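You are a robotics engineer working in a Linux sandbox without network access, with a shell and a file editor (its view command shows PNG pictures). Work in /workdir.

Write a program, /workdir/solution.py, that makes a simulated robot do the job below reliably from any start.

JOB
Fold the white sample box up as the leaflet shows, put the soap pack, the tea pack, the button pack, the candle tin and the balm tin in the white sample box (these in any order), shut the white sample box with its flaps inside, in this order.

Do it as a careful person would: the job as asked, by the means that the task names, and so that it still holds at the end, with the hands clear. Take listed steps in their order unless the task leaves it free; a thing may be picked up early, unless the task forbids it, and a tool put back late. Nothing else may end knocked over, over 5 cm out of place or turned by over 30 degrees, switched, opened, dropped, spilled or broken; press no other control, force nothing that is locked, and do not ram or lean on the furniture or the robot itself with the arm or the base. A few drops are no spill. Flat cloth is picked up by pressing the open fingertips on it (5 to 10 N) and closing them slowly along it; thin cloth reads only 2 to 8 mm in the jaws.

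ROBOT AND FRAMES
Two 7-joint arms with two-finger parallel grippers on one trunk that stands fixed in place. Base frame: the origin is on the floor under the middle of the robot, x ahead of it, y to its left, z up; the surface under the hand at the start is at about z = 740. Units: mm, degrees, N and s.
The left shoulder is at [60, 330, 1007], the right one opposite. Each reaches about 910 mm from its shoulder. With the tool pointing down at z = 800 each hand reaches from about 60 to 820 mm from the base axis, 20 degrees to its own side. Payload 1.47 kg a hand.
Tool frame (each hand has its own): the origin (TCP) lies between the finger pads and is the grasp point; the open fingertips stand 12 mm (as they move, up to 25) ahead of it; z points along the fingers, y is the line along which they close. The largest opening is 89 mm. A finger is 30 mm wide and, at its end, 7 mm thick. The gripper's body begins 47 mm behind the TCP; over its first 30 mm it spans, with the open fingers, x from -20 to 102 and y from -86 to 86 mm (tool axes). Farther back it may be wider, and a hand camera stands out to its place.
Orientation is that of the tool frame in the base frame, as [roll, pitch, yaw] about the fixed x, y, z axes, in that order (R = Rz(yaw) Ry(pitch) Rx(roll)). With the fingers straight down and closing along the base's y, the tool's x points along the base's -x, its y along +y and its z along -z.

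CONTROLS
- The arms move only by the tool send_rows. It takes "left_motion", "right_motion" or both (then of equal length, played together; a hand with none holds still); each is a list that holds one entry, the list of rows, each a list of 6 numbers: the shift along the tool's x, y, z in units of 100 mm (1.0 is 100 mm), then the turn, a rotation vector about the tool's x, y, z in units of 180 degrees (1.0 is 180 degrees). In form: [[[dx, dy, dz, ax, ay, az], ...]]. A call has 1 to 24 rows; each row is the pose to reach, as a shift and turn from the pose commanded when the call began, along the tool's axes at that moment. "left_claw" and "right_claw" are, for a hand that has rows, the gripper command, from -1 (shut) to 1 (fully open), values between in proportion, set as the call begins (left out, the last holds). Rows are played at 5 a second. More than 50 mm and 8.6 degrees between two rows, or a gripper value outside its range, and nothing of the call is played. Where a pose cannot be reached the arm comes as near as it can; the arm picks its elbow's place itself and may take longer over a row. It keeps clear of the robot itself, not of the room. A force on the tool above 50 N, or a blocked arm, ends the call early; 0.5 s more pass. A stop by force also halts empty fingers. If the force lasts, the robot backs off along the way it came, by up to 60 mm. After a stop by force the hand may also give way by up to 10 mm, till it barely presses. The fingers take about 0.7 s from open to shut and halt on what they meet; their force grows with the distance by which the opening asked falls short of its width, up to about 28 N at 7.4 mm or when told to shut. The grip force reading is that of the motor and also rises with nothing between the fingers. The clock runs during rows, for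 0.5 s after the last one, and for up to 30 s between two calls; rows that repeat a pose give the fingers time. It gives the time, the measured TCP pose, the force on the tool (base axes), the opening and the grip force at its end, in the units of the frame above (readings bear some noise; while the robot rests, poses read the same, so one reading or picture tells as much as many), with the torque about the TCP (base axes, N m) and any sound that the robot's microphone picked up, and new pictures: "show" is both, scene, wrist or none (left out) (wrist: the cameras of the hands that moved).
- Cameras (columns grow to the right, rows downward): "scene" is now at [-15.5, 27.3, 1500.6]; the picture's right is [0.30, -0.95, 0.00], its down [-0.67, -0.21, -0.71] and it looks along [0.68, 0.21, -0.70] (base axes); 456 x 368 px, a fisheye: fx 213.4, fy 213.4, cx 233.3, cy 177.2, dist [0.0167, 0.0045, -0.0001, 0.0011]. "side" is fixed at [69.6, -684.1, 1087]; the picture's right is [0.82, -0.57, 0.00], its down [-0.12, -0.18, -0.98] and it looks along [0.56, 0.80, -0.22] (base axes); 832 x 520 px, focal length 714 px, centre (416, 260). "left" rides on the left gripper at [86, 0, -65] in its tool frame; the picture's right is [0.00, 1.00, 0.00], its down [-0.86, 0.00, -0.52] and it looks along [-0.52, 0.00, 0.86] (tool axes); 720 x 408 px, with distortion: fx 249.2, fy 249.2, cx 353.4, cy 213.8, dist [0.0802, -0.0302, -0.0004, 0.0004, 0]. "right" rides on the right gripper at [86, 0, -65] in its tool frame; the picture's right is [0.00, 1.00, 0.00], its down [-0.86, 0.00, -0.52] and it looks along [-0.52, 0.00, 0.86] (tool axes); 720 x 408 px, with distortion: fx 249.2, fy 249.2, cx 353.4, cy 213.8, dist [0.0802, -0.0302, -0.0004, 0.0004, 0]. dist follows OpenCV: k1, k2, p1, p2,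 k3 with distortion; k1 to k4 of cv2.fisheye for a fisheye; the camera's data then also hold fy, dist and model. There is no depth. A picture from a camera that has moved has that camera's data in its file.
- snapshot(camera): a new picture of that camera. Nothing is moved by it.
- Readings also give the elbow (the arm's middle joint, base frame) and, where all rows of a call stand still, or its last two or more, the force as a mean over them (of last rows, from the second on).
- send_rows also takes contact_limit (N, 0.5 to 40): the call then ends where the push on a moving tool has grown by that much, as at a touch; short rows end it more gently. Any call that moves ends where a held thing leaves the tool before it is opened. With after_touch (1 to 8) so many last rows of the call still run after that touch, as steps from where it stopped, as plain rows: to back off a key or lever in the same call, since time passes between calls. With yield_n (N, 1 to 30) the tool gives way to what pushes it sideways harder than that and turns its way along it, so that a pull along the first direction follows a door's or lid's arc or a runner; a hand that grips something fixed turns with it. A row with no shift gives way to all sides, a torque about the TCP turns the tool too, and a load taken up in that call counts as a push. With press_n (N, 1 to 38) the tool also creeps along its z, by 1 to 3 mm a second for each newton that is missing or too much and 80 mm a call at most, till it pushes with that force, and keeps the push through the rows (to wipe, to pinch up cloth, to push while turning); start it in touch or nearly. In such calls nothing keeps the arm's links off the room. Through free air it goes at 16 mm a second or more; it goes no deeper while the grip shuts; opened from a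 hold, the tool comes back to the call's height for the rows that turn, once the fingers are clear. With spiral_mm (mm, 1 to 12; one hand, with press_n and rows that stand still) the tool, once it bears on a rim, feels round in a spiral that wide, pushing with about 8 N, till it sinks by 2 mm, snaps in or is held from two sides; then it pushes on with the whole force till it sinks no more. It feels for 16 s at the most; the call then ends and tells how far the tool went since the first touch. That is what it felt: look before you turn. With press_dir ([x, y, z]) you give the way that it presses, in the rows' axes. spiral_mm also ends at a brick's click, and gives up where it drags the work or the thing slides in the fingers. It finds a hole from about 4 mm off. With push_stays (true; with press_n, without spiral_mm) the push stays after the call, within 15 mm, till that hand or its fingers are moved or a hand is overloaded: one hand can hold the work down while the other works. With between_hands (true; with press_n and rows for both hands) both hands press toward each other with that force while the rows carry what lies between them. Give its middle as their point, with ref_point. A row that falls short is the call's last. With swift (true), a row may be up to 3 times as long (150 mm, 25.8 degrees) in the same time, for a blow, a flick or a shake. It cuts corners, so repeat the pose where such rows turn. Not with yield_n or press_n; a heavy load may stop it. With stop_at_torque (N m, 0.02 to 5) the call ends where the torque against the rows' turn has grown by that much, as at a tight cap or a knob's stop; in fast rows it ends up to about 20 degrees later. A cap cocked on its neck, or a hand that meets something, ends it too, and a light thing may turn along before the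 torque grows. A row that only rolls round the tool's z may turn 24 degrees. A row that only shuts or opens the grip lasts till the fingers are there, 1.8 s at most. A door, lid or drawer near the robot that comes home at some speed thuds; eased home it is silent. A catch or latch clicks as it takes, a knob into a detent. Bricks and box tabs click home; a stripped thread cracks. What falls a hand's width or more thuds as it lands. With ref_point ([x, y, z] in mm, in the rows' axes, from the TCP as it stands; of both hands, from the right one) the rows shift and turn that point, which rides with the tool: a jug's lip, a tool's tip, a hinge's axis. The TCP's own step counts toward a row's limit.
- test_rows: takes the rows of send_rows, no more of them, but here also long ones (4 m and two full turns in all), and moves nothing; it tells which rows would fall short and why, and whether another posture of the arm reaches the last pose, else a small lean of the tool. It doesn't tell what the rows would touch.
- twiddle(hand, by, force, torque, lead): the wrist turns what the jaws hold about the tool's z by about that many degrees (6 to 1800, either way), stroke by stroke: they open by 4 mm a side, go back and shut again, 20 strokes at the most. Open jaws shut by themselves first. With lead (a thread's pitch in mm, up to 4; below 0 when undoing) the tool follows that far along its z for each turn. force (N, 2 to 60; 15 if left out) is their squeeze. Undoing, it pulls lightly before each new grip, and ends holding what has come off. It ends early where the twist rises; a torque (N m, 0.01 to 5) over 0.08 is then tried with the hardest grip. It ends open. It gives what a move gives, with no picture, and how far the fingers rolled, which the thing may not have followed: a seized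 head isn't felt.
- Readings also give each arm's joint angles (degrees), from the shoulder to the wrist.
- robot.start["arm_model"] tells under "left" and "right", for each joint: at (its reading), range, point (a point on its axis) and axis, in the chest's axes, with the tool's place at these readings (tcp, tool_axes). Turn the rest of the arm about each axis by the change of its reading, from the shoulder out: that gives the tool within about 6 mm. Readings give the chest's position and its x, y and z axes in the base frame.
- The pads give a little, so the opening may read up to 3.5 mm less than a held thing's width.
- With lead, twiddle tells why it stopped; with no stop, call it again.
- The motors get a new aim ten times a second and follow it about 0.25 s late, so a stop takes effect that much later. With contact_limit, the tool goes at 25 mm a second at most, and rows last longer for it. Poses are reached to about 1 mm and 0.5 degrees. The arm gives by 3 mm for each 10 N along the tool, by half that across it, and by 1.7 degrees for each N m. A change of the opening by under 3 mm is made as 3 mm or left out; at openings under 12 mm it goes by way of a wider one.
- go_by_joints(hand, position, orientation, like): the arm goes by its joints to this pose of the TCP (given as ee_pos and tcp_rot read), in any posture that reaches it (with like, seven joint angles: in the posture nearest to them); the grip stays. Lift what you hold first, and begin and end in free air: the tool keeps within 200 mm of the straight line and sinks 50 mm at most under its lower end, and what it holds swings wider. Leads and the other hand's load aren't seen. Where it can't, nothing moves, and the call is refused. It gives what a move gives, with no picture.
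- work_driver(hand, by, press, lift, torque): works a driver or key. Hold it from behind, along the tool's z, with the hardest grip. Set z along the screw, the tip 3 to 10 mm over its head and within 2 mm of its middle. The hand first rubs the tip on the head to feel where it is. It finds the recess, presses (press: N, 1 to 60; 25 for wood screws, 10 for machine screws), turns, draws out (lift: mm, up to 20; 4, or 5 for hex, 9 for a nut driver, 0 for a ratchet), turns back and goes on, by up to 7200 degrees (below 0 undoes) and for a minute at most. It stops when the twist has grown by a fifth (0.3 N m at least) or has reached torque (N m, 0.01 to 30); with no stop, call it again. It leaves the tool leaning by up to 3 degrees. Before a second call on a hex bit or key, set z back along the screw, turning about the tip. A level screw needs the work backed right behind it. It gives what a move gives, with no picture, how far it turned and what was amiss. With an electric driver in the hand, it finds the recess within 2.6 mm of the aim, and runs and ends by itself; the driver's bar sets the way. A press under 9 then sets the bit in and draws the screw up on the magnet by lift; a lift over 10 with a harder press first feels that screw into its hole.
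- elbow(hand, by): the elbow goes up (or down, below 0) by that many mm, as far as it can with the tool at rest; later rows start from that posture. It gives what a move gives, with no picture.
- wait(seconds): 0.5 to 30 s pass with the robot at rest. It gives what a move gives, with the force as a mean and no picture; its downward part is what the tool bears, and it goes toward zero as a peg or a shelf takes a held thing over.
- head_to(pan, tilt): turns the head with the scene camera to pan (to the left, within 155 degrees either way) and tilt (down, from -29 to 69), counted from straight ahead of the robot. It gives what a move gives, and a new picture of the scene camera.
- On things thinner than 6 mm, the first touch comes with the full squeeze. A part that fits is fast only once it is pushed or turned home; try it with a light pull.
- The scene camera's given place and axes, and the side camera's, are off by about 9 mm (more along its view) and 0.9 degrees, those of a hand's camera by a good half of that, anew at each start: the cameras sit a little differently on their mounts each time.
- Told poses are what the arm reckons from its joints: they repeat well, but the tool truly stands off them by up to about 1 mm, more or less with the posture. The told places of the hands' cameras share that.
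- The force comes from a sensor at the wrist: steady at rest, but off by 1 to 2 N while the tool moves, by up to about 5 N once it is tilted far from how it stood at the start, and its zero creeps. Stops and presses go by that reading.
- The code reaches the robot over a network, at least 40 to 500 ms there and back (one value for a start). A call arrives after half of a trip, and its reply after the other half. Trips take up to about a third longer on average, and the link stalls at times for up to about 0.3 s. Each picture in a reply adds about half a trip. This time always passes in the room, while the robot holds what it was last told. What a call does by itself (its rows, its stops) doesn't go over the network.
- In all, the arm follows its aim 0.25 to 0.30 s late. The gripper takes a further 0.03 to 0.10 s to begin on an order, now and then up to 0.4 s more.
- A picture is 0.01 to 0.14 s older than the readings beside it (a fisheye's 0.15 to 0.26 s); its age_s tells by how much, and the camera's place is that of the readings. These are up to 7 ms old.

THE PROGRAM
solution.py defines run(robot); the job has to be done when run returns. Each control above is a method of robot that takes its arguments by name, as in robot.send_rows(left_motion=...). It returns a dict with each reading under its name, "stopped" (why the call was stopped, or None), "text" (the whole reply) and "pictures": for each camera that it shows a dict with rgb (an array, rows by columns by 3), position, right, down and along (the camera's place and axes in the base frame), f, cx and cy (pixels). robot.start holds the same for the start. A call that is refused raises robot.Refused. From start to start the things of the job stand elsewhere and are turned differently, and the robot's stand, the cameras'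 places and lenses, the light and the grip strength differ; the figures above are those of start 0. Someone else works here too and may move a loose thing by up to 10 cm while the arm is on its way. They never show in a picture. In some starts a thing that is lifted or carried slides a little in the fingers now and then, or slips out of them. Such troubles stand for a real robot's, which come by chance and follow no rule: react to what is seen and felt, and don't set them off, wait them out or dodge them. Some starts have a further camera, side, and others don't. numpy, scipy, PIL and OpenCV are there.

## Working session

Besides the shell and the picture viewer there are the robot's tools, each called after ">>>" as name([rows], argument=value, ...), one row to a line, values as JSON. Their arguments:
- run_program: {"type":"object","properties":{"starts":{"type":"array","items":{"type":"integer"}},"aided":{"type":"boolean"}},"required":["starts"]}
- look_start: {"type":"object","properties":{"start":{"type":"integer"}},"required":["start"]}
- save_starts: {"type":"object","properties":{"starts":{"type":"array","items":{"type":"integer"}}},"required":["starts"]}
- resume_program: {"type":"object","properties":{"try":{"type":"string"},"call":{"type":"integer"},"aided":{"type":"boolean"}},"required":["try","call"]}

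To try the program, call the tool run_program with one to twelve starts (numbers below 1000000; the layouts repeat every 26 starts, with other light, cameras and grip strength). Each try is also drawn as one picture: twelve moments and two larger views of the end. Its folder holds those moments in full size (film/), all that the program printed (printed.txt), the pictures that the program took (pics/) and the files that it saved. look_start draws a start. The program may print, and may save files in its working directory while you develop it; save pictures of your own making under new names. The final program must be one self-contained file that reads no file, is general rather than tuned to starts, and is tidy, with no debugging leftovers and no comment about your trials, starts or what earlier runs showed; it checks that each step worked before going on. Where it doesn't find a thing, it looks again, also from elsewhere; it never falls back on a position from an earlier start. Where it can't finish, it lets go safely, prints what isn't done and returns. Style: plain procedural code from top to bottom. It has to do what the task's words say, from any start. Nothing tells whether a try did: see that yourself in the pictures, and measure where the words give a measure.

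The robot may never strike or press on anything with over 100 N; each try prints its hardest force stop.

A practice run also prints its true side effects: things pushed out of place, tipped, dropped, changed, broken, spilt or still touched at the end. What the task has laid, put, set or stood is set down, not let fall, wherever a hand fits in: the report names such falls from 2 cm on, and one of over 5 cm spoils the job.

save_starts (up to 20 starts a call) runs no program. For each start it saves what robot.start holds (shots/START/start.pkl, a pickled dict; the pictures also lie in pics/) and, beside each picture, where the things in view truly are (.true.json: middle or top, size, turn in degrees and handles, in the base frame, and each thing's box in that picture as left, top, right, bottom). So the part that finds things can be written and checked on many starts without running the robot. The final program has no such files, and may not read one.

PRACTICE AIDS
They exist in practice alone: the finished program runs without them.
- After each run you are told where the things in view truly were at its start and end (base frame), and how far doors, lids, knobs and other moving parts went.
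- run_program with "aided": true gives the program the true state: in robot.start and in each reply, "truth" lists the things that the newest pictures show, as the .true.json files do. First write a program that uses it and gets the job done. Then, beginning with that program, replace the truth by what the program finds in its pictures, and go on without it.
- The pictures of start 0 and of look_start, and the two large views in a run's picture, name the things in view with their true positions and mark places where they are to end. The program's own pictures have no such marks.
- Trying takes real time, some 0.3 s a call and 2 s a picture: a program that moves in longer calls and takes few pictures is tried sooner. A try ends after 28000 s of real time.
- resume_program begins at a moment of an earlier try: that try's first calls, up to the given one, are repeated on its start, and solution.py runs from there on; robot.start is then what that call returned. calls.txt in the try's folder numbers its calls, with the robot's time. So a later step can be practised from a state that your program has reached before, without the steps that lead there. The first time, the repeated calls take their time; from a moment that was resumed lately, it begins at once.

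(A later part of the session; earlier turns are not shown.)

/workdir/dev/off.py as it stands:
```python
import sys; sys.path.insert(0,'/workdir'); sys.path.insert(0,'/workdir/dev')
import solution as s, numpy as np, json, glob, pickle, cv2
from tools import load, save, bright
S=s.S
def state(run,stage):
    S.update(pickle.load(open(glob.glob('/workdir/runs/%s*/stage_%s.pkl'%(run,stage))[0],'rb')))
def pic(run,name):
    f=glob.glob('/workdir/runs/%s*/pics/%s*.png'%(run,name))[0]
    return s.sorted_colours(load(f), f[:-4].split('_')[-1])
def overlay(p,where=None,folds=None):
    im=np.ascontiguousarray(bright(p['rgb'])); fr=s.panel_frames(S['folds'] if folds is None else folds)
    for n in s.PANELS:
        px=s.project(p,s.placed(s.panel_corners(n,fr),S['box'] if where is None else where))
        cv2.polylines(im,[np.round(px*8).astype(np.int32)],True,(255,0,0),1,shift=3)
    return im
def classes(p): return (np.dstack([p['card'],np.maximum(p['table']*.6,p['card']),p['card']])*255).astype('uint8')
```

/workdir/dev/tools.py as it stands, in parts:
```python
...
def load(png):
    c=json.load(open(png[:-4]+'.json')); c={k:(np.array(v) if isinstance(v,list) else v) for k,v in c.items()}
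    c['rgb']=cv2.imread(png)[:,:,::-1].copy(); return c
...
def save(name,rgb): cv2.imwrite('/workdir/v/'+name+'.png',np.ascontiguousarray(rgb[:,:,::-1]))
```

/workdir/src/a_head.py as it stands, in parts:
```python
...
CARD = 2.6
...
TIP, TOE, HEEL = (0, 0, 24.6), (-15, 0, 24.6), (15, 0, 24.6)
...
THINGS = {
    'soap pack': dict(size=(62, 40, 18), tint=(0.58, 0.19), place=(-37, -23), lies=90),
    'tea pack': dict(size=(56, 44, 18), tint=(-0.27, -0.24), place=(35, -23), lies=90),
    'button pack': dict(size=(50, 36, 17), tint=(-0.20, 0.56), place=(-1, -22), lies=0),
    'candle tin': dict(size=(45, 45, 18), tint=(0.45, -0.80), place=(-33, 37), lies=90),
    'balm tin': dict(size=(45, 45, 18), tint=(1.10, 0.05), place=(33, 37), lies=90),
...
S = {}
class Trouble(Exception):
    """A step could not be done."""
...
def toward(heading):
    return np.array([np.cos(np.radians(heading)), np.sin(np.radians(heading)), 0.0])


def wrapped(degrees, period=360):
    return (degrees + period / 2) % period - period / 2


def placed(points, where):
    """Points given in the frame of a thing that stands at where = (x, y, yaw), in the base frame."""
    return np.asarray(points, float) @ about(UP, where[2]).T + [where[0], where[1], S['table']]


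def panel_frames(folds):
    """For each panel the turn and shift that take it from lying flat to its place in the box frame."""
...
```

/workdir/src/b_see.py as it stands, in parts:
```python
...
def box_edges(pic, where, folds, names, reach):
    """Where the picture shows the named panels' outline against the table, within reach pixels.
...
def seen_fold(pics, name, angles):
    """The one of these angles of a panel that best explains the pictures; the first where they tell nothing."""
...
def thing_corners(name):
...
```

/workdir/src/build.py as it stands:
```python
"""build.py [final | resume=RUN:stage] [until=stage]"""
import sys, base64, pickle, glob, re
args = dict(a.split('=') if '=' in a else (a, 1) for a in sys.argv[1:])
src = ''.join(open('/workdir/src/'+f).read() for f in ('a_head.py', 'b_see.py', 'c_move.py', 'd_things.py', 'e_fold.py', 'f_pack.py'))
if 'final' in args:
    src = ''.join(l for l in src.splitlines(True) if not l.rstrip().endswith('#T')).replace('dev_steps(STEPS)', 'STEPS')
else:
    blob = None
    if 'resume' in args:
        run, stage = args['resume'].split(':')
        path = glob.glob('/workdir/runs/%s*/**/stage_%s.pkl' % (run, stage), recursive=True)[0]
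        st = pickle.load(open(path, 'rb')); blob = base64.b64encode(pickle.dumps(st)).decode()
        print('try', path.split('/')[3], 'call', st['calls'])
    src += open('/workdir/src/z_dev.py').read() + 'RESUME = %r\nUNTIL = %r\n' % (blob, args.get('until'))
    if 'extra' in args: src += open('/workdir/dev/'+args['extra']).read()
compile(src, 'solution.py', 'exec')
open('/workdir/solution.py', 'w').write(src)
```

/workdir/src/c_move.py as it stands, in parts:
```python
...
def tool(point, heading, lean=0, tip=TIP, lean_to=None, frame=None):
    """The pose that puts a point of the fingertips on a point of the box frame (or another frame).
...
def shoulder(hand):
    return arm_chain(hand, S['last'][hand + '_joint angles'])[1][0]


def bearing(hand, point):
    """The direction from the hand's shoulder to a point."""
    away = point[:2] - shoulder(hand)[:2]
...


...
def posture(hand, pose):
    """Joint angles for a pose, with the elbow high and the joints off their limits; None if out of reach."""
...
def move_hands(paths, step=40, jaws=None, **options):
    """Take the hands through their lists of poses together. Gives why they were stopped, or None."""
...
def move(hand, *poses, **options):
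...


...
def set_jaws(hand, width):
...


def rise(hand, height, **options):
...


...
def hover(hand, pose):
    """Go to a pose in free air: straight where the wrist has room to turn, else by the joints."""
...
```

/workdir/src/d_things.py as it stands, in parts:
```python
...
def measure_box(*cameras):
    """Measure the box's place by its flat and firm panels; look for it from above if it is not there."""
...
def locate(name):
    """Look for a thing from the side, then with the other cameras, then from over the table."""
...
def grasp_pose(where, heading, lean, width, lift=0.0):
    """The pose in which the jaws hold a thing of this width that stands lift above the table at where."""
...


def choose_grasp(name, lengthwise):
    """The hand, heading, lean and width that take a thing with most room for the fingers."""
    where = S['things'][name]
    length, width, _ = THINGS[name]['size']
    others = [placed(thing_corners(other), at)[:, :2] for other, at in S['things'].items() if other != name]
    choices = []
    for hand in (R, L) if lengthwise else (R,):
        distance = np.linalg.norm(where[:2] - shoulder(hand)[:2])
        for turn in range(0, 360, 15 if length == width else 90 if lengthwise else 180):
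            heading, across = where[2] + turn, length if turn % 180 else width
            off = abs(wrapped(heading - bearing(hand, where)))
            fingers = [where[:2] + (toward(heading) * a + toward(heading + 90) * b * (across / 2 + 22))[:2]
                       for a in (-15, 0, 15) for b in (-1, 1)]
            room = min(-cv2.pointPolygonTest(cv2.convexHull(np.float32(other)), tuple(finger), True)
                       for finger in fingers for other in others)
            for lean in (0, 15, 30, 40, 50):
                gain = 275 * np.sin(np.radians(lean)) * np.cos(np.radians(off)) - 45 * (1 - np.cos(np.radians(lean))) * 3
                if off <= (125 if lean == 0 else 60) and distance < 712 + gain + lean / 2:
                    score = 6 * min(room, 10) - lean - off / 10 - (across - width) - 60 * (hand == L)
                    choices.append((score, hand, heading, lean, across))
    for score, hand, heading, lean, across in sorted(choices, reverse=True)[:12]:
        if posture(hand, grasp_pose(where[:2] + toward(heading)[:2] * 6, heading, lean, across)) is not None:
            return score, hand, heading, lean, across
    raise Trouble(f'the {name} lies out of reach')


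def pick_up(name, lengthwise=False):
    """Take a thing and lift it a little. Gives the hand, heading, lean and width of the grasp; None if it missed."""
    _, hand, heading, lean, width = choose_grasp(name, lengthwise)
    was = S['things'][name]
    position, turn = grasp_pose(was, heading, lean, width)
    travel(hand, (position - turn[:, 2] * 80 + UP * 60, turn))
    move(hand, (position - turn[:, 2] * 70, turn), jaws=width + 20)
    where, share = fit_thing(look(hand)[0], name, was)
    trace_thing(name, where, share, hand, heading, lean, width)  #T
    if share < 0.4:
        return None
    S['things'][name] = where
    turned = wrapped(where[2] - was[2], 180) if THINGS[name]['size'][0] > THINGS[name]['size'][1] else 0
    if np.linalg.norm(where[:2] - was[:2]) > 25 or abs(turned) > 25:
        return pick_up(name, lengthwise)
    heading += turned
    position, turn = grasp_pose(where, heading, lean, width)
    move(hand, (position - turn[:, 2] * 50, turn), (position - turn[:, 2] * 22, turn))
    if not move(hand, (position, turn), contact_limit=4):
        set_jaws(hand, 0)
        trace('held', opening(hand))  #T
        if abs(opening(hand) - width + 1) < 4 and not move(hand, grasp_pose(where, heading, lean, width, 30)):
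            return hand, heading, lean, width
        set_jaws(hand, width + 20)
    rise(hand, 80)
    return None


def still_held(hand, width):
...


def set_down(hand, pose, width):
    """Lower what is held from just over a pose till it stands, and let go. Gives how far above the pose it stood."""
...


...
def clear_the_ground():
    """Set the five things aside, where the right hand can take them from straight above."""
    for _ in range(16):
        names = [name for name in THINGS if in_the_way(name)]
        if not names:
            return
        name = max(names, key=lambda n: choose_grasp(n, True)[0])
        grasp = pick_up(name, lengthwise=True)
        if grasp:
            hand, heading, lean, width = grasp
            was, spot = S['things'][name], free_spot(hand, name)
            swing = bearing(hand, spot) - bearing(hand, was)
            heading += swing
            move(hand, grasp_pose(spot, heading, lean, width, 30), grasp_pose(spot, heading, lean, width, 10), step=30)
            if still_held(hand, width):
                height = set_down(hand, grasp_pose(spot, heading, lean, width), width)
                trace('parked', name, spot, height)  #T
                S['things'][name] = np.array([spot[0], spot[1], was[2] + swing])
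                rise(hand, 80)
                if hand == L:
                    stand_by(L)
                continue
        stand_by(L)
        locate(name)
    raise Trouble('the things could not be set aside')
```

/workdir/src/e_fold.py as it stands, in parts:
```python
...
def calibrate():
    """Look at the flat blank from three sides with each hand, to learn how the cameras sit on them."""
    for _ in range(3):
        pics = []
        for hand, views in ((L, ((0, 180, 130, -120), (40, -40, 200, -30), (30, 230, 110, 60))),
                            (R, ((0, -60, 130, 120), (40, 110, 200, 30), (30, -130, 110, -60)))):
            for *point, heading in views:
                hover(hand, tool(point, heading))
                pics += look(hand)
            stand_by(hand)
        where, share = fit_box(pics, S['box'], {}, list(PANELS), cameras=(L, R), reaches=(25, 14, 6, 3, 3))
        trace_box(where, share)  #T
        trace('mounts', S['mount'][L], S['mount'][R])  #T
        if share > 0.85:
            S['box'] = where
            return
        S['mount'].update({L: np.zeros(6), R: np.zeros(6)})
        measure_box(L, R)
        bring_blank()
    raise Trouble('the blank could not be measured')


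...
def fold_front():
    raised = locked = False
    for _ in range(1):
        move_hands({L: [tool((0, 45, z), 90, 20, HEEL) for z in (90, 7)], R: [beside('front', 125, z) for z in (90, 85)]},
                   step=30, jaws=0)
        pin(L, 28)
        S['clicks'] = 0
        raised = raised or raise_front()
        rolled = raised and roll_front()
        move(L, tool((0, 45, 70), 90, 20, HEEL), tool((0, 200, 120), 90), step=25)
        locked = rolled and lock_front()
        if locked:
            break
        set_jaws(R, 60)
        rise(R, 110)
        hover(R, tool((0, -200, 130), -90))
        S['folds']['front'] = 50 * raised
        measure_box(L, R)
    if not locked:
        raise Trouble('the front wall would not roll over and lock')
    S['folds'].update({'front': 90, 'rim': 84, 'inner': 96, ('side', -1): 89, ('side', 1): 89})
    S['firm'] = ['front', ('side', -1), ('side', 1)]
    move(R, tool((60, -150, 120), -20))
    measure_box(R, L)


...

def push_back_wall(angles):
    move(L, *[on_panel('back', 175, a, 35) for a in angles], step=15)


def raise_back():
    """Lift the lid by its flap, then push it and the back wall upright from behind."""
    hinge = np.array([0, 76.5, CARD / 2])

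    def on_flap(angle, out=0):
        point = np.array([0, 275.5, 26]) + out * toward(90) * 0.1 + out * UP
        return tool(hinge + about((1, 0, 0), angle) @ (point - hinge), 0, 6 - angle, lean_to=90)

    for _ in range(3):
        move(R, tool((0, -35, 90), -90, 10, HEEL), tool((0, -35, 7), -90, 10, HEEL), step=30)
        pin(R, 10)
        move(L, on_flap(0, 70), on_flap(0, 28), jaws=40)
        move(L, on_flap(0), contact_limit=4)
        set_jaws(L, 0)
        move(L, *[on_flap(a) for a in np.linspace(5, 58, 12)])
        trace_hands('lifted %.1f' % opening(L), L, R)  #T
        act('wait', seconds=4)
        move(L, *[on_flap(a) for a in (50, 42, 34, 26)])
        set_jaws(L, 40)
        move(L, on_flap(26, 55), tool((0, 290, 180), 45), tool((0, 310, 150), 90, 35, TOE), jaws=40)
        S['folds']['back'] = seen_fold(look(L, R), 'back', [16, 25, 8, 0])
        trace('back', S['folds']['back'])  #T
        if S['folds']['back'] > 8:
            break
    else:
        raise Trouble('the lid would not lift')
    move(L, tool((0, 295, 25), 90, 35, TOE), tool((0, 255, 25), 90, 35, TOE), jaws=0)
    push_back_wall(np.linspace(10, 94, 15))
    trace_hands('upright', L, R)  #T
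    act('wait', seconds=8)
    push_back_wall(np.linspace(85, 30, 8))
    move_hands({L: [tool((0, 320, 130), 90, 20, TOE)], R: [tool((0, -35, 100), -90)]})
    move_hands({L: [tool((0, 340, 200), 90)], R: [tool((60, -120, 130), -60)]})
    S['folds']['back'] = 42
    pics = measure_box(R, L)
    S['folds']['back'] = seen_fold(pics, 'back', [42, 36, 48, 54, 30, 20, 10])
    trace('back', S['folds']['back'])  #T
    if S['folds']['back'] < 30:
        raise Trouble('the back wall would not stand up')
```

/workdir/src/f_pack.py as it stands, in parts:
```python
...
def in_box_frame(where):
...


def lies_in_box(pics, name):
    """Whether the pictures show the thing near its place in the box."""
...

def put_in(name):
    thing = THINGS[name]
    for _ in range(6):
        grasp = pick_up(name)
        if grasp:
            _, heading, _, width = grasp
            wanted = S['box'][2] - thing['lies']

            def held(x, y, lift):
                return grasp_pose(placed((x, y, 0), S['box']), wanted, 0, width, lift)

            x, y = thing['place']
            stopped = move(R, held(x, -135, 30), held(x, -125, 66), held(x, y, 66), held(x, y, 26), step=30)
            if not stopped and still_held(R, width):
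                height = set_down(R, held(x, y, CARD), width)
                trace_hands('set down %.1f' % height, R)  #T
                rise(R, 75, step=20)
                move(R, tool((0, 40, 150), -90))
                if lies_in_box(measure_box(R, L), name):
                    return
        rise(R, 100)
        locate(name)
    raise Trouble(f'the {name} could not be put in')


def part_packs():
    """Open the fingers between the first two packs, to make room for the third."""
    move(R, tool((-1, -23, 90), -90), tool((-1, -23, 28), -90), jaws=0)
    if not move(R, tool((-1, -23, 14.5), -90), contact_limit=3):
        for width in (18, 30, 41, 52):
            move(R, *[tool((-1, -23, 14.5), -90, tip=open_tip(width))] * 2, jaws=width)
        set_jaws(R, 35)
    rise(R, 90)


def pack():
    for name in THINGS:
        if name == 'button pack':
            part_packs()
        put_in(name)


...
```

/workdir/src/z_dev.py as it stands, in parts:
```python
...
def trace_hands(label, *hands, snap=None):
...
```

View /workdir/v/m.png

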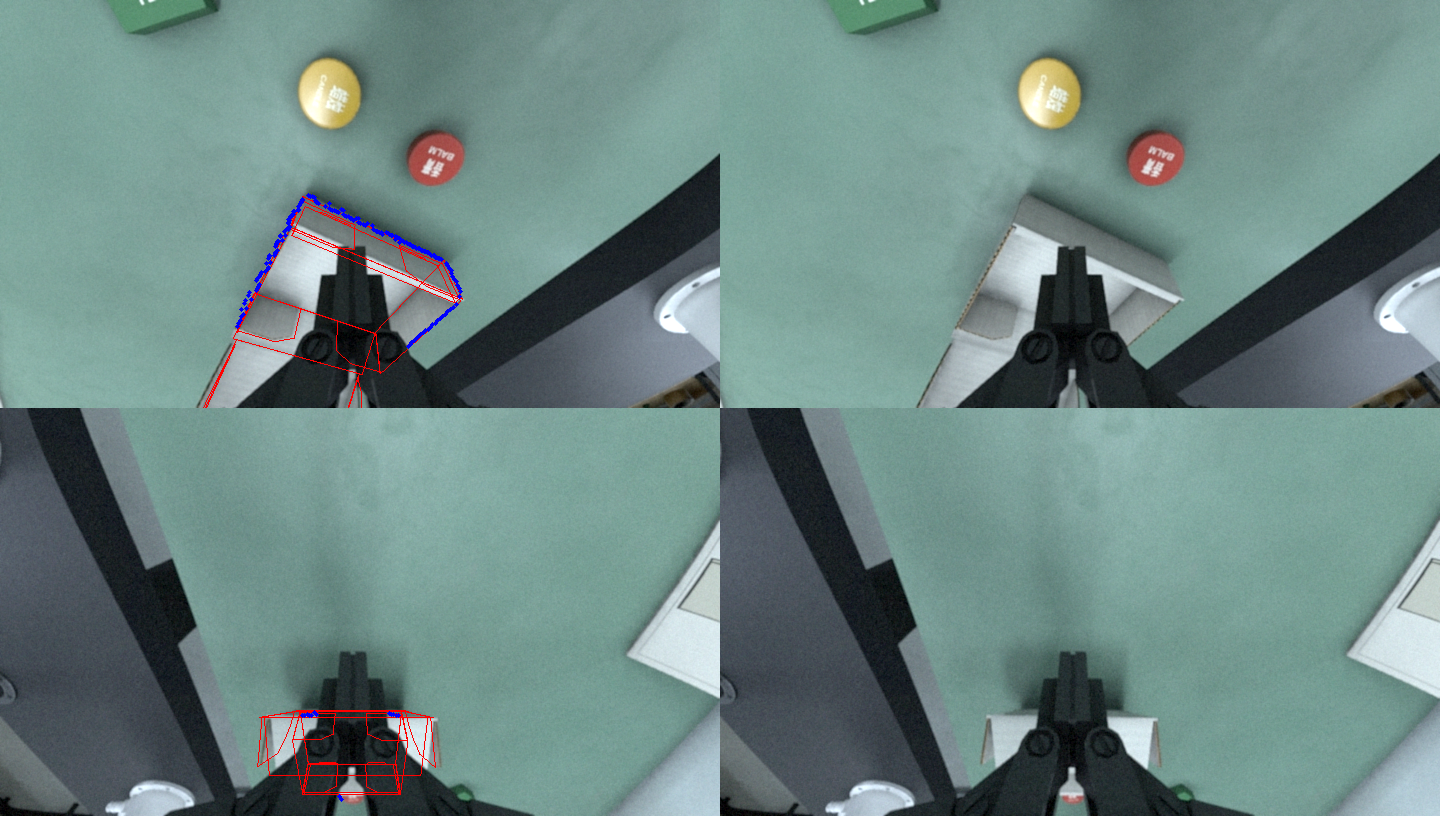

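```bash
cd /workdir/src; python3 - <<'E'
s=open('build.py').read()
s=s.replace("st = pickle.load(open(path, 'rb'));","st = pickle.load(open(path, 'rb')); st['stage'] = args.get('at', st['stage']);")
open('build.py','w').write(s)

s=open('e_fold.py').read()
s=s.replace("    for _ in range(1):\n        move_hands({L: [tool((0, 45, z)","    for _ in range(3):\n        move_hands({L: [tool((0, 45, z)")
s=s.replace("tool((0, -35, 90), -90, 10, HEEL), tool((0, -35, 7), -90, 10, HEEL)","tool((0, -65, 90), -90, 20, HEEL), tool((0, -35, 7), -90, 20, HEEL)")
s=s.replace("np.linspace(5, 58, 12)","np.linspace(5, 56, 12)").replace("(50, 42, 34, 26)","(49, 42, 34, 26)")
old=s[s.index("    move_hands({L: [tool((0, 320, 130), 90, 20, TOE)]"):s.index("    S['folds']['back'] = seen_fold(pics, 'back', [42")]
new='''    move_hands({L: [tool((0, 320, 130), 90, 20, TOE)], R: [tool((0, -65, 90), -90, 20, HEEL)]})
    move(L, tool((0, 340, 200), 90))
    S['folds']['back'] = 42
    pics = look_into_box()
'''
s=s.replace(old,new)
s=s.replace('''def push_back_wall''','''def look_into_box():
    hover(R, tool((0, 35, 150), -90))
    set_jaws(R, 0)
    return measure_box(R)


def push_back_wall''')
open('e_fold.py','w').write(s)

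s=open('d_things.py').read()
old=s[s.index("def choose_grasp"):s.index("def pick_up")]
new='''def choose_grasp(name, wanted=None):
    """The merit, hand, heading, lean and width of the grasp that takes a thing with most room for the fingers.

    With a wanted heading, the right hand takes the thing across its width and as near to that heading as it can.
    """
    where = S['things'][name]
    length, width, _ = THINGS[name]['size']
    others = [placed(thing_corners(other), at) for other, at in S['things'].items() if other != name]
    if S['firm']:
        others += [placed([(sx * x, sy * y, 0) for x, y in wall], S['box']) for sx, sy in ((1, 1), (-1, -1))
                   for wall in (((77, -80), (95, -80), (95, 80), (77, 80)), ((-90, 62), (90, 62), (90, 85), (-90, 85)))]
    others = [cv2.convexHull(np.float32(other[:, :2])) for other in others]
    choices = []
    for hand in (R, L) if wanted is None else (R,):
        distance, ahead = np.linalg.norm(where[:2] - shoulder(hand)[:2]), bearing(hand, where)
        for turn in range(0, 360, 15 if length == width else 90 if wanted is None else 180):
            off = wrapped(where[2] + turn - ahead)
            heading, across = ahead + off, length if turn % 180 else width
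            fingers = [where[:2] + (toward(heading) * a + toward(heading + 90) * b * (across / 2 + 22))[:2]
                       for a in (-15, 0, 15) for b in (-1, 1)]
            room = min(-cv2.pointPolygonTest(other, tuple(finger), True) for finger in fingers for other in others)
            awkward = abs(off if wanted is None else heading - wanted) / 10 + across - width + 60 * (hand == L)
            for lean in (0, 15, 30, 40, 50):
                gain = 275 * toward(lean)[1] * toward(off)[0] - 135 * (1 - toward(lean)[0]) + lean / 2
                if abs(off) <= (125 if lean == 0 else 60) and distance < 712 + gain:
                    choices.append((6 * min(room, 10) - lean - awkward, hand, heading, lean, across))
    for merit, hand, heading, lean, across in sorted(choices, reverse=True)[:12]:
        if posture(hand, grasp_pose(where[:2] + toward(heading)[:2] * 6, heading, lean, across)) is not None:
            return merit, hand, heading, lean, across
    raise Trouble(f'the {name} lies out of reach')


'''
s=s.replace(old,new)
s=s.replace("def pick_up(name, lengthwise=False):","def pick_up(name, wanted=None):").replace("choose_grasp(name, lengthwise)","choose_grasp(name, wanted)").replace("return pick_up(name, lengthwise)","return pick_up(name, wanted)")
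s=s.replace("choose_grasp(n, True)","choose_grasp(n)").replace("pick_up(name, lengthwise=True)","pick_up(name)")
open('d_things.py','w').write(s)

s=open('f_pack.py').read()
old=s[s.index("def put_in"):s.index("def part_packs")]
new='''def put_in(name):
    x, y = THINGS[name]['place']
    for _ in range(6):
        grasp = pick_up(name, -THINGS[name]['lies'])
        if grasp:
            _, heading, lean, width = grasp
            wanted = S['box'][2] - THINGS[name]['lies']

            def held(x, y, lift, heading=wanted):
                return grasp_pose(placed((x, y, 0), S['box']), heading, 0, width, lift)

            lay = in_box_frame(S['things'][name])[:2]
            if lay[1] < -130:
                way = [held(*(lay + (x, -135)) / 2, 30, (heading + wanted) / 2), held(x, -135, 30), held(x, -125, 66)]
            else:
                way = [held(*lay, 66, heading), held(*(lay + (x, y)) / 2, 66, (heading + wanted) / 2)]
            if not move(R, *way, held(x, y, 66), held(x, y, 30), step=30) and still_held(R, width):
                height = set_down(R, held(x, y, CARD), width)
                trace_hands('set down %.1f' % height, R)  #T
                rise(R, 75, step=20)
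                if lies_in_box(look_into_box(), name):
                    return
        rise(R, 100)
        locate(name)
    raise Trouble(f'the {name} could not be put in')


'''
s=s.replace(old,new)
s=s.replace('''def pack():
''','''def pack():
    look_into_box()
''')
open('f_pack.py','w').write(s)
E
python3 build.py resume=045:end at=pack
```

```text
try 045_start2 call 406
```

>>> resume_program(try="045_start2", call=406, aided=true)

```text
start 2: the program ran to its end; ended at 1144 s after 146 calls; force stops 0; side effects: none; picture: runs/046_start2/film.png
truly, at the start (base frame, mm): white sample box middle [526.0, 308.0, 741.0], turned 76.0 degrees; soap pack middle [533.0, 99.0, 749.0], turned 114.0 degrees; white sample box inside top [524.0, 308.0, 743.0], turned 76.0 degrees; tea pack middle [625.0, -1.0, 749.0], turned -108.0 degrees; button pack middle [730.0, 57.0, 748.0], turned 46.0 degrees; candle tin middle [731.0, -41.0, 749.0], turned 116.0 degrees; balm tin middle [840.0, -19.0, 749.0], turned 24.0 degrees; white sample box left back ear middle [400.0, 222.0, 741.0], turned to 0.0 degrees (shut 90.0, open 0.0); cap rail middle [644.0, -705.0, 749.0], turned -179.0 degrees; white sample box left side middle [499.0, 198.0, 741.0], turned to -0.0 degrees (shut 90.0, open 0.0); white sample box left lid wing middle [303.0, 257.0, 741.0], turned to 0.0 degrees (shut 90.0, open 0.0); white sample box back wall middle [425.0, 332.0, 741.0], turned to -0.0 degrees (shut 90.0, open 0.0); white sample box lid middle [330.0, 355.0, 741.0], turned to -0.0 degrees (shut 90.0, open 0.0); cap rail middle [644.0, -767.0, 749.0], turned -180.0 degrees; long strip middle [644.0, -833.0, 779.0], turned -180.0 degrees; white sample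 box left front ear middle [599.0, 174.0, 741.0], turned to -0.0 degrees (shut 90.0, open 0.0)
truly, at the end (base frame, mm): white sample box middle [467.0, -133.0, 741.0], turned 1.0 degrees; soap pack middle [431.0, -157.0, 752.0], turned 91.0 degrees; white sample box inside top [467.0, -132.0, 743.0], turned 1.0 degrees; tea pack middle [503.0, -152.0, 752.0], turned 91.0 degrees; button pack middle [566.0, -400.0, 748.0], turned 8.0 degrees; candle tin middle [567.0, -300.0, 749.0], turned 96.0 degrees; balm tin middle [468.0, -300.0, 749.0], turned 10.0 degrees; white sample box wall top middle [468.0, -207.0, 795.0], turned to 90.3 degrees (shut 90.0, open 0.0); white sample box right front ear middle [526.0, -206.0, 768.0], turned to 89.6 degrees (shut 90.0, open 0.0); white sample box front wall middle [468.0, -210.0, 768.0], turned to 89.5 degrees (shut 90.0, open 0.0); white sample box inner wall middle [468.0, -203.0, 768.0], turned to 89.0 degrees (shut 90.0, open 0.0); white sample box left front ear middle [411.0, -208.0, 768.0], turned to 89.6 degrees (shut 90.0, open 0.0); white sample box right side middle [554.0, -132.0, 768.0], turned to 89.2 degrees (shut 90.0, open 0.0); white sample box left side middle [381.0, -135.0, 768.0], turned to 89.9 degrees (shut 90.0, open 0.0); white sample box right back ear middle [524.0, -59.0, 768.0], turned to 88.8 degrees (shut 90.0, open 0.0); white sample box lid flap middle [464.0, 81.0, 886.0], turned to 84.4 degrees (shut 90.0, open 0.0)
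truly, parts that move: white sample box left back ear turns from 90 (shut) to 0 (open) degrees: 0 at the start, 0 to 88.4 on the way, 88.4 at the end; white sample box left side turns from 90 (shut) to 0 (open) degrees: -0 at the start, -0 to 90.2 on the way, 89.9 at the end; white sample box left lid wing turns from 90 (shut) to 0 (open) degrees: 0 at the start, 0 to 137.7 on the way, 81.7 at the end; white sample box back wall turns from 90 (shut) to 0 (open) degrees: -0 at the start, -0.2 to 41.6 on the way, 40 at the end; white sample box lid turns from 90 (shut) to 0 (open) degrees: -0 at the start, -0.4 to 13.5 on the way, 0.2 at the end; white sample box left front ear turns from 90 (shut) to 0 (open) degrees: -0 at the start, -0 to 90.7 on the way, 89.6 at the end; white sample box wall top turns from 90 (shut) to 0 (open) degrees: -0 at the start, -0 to 97.4 on the way, 90.3 at the end; white sample box right back ear turns from 90 (shut) to 0 (open) degrees: 88.6 at the start, 88 to 88.8 on the way, 88.8 at the end
== pack @406 t=911 cpu 1
lost [ 461.8 -131.4   -0.4] 0.53
box [ 463.7 -132.3    0.3] 1.00 err [0.7 0.7 0.3] LS=90 RS=89 LF=90 RF=90 LB=88 RB=89 FW=90 WT=90 IW=89 BW=42 LW=82 RW=83 FL=84 @416
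soap p [ 690.3 -401.6   66.3] 0.97 err [1.3 1.4 0.3] right -115 0 40 @420
held 40.1
  set down 0.9 r [-37.  -22.6   7.9] F[-1. -1. -0.] 
lost [ 461.6 -133.    -0.1] 0.57
box [ 464.1 -132.6    0.3] 1.00 err [1.1 0.4 0.3]  @438
soap p None 0.00  @438
soap p [ 427.4 -153.1   87.4] 0.78 err [ 0.4  3.9 -2.6] @438
tea pa [ 690.9 -299.2   44.2] 0.83 err [1.9 1.8 0.2] right 44 0 44 @442
held 43.1
  set down 0.9 r [ 34.9 -23.2   7.7] F[-1. -1. -0.] 
lost [ 465.8 -188.1    0.6] 0.0
box [ 464.5 -132.5    0.2] 0.99 err [1.5 0.5 0.2]  @461
tea pa None 0.00  @461
tea pa None 0.00  @461
tea pa [ 499.8 -152.1   89.6] 0.56 err [ 0.8 -0.1 -0.4] right 0 0 44 @471
tea pa [ 500.1 -152.1   89.3] 0.75 err [ 1.1 -0.1 -0.7] right -90 0 44 @475
tea pa [ 495.4 -151.5   90.7] 0.64 err [-4.6  0.5  0.7] right -1 0 44 @488
tea pa [ 501.3 -151.6   89.9] 0.79 err [ 1.3  0.4 -0.1] right -89 0 44 @492
tea pa [ 501.2 -152.    90.3] 0.57 err [ 1.2 -0.   0.3] right 1 0 44 @505
tea pa [ 501.4 -152.1   90.4] 0.80 err [ 1.4 -0.1  0.4] right -90 0 44 @509
tea pa [ 497.4 -151.5   90.9] 0.64 err [-4.6  0.5 -0.1] right 1 0 44 @522
tea pa [ 503.4 -151.6   89.9] 0.79 err [ 1.4  0.4 -1.1] right -89 0 44 @526
tea pa [ 502.9 -151.9   89.5] 0.57 err [ 0.9  0.1 -1.5] right 1 0 44 @539
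tea pa [ 504.  -151.6   89.2] 0.75 err [ 2.   0.4 -1.8] right -90 0 44 @543
Not done: the tea pack could not be put in
```

```bash
cd /workdir/dev; ls ../runs/046_start2/pics | grep png | head -24 | tr '\n' ' '; cat > t7.py <<'E'
from off import *
state('046','pack'); S['box']=np.array([463.5,-132.8,0.2])
fs=sorted(glob.glob('/workdir/runs/046*/pics/*.png'))
ps=[pic('046',fs[i].split('/')[-1][:3]) for i in (0,10)]
frames = s.panel_frames(S['folds'])
names = [name for name in s.PANELS if frames[name][0][2, 2] > 0.999 or name in S['firm']]
ims=[]
for p in ps:
    im=overlay(p); pts,px,nr,n=s.box_edges(p,S['box'],S['folds'],names,6); print(len(pts),n)
    for q in px: cv2.circle(im,tuple(np.round(q).astype(int)),2,(0,0,255),-1)
    ims.append(np.hstack([im,classes(p)]))
save('m',np.vstack(ims))
E
python3 t7.py
```

```text
467_left.png 470_right.png 475_left.png 476_right.png 477_scene.png 481_right.png 492_right.png 497_left.png 498_right.png 499_scene.png 503_right.png 515_right.png 520_left.png 521_right.png 522_scene.png 526_right.png 527_left.png 528_scene.png 532_right.png 536_right.png 543_right.png 544_left.png 545_scene.png 549_right.png 12 13
44 69
```

View /workdir/v/m.png

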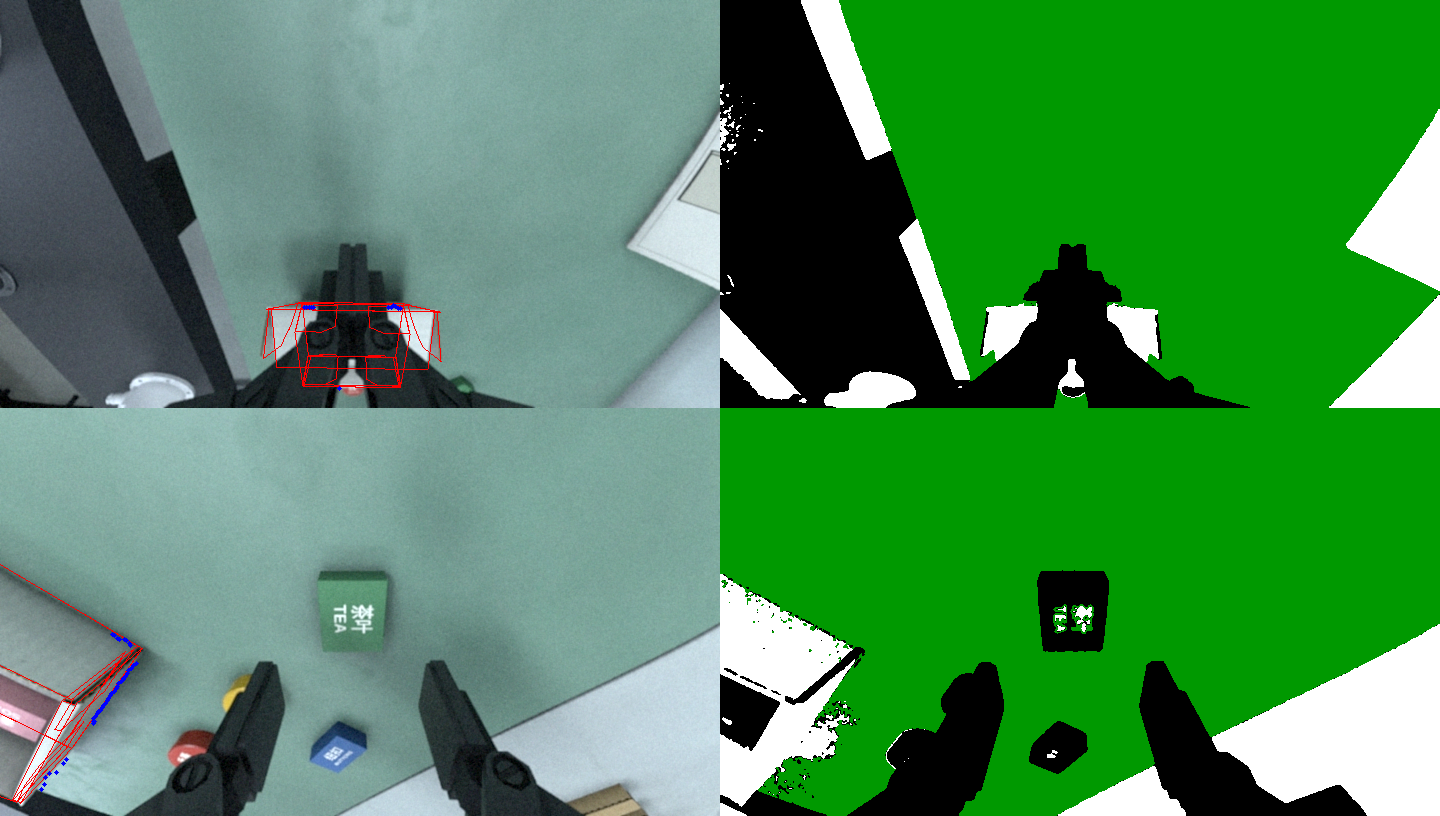

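```bash
cd /workdir/dev; sed -i "s/^ps=.*/ps=[pic('046',n) for n in ('470','492','515')]/" t7.py; python3 t7.py
```

```text
66 66
62 62
60 60
```

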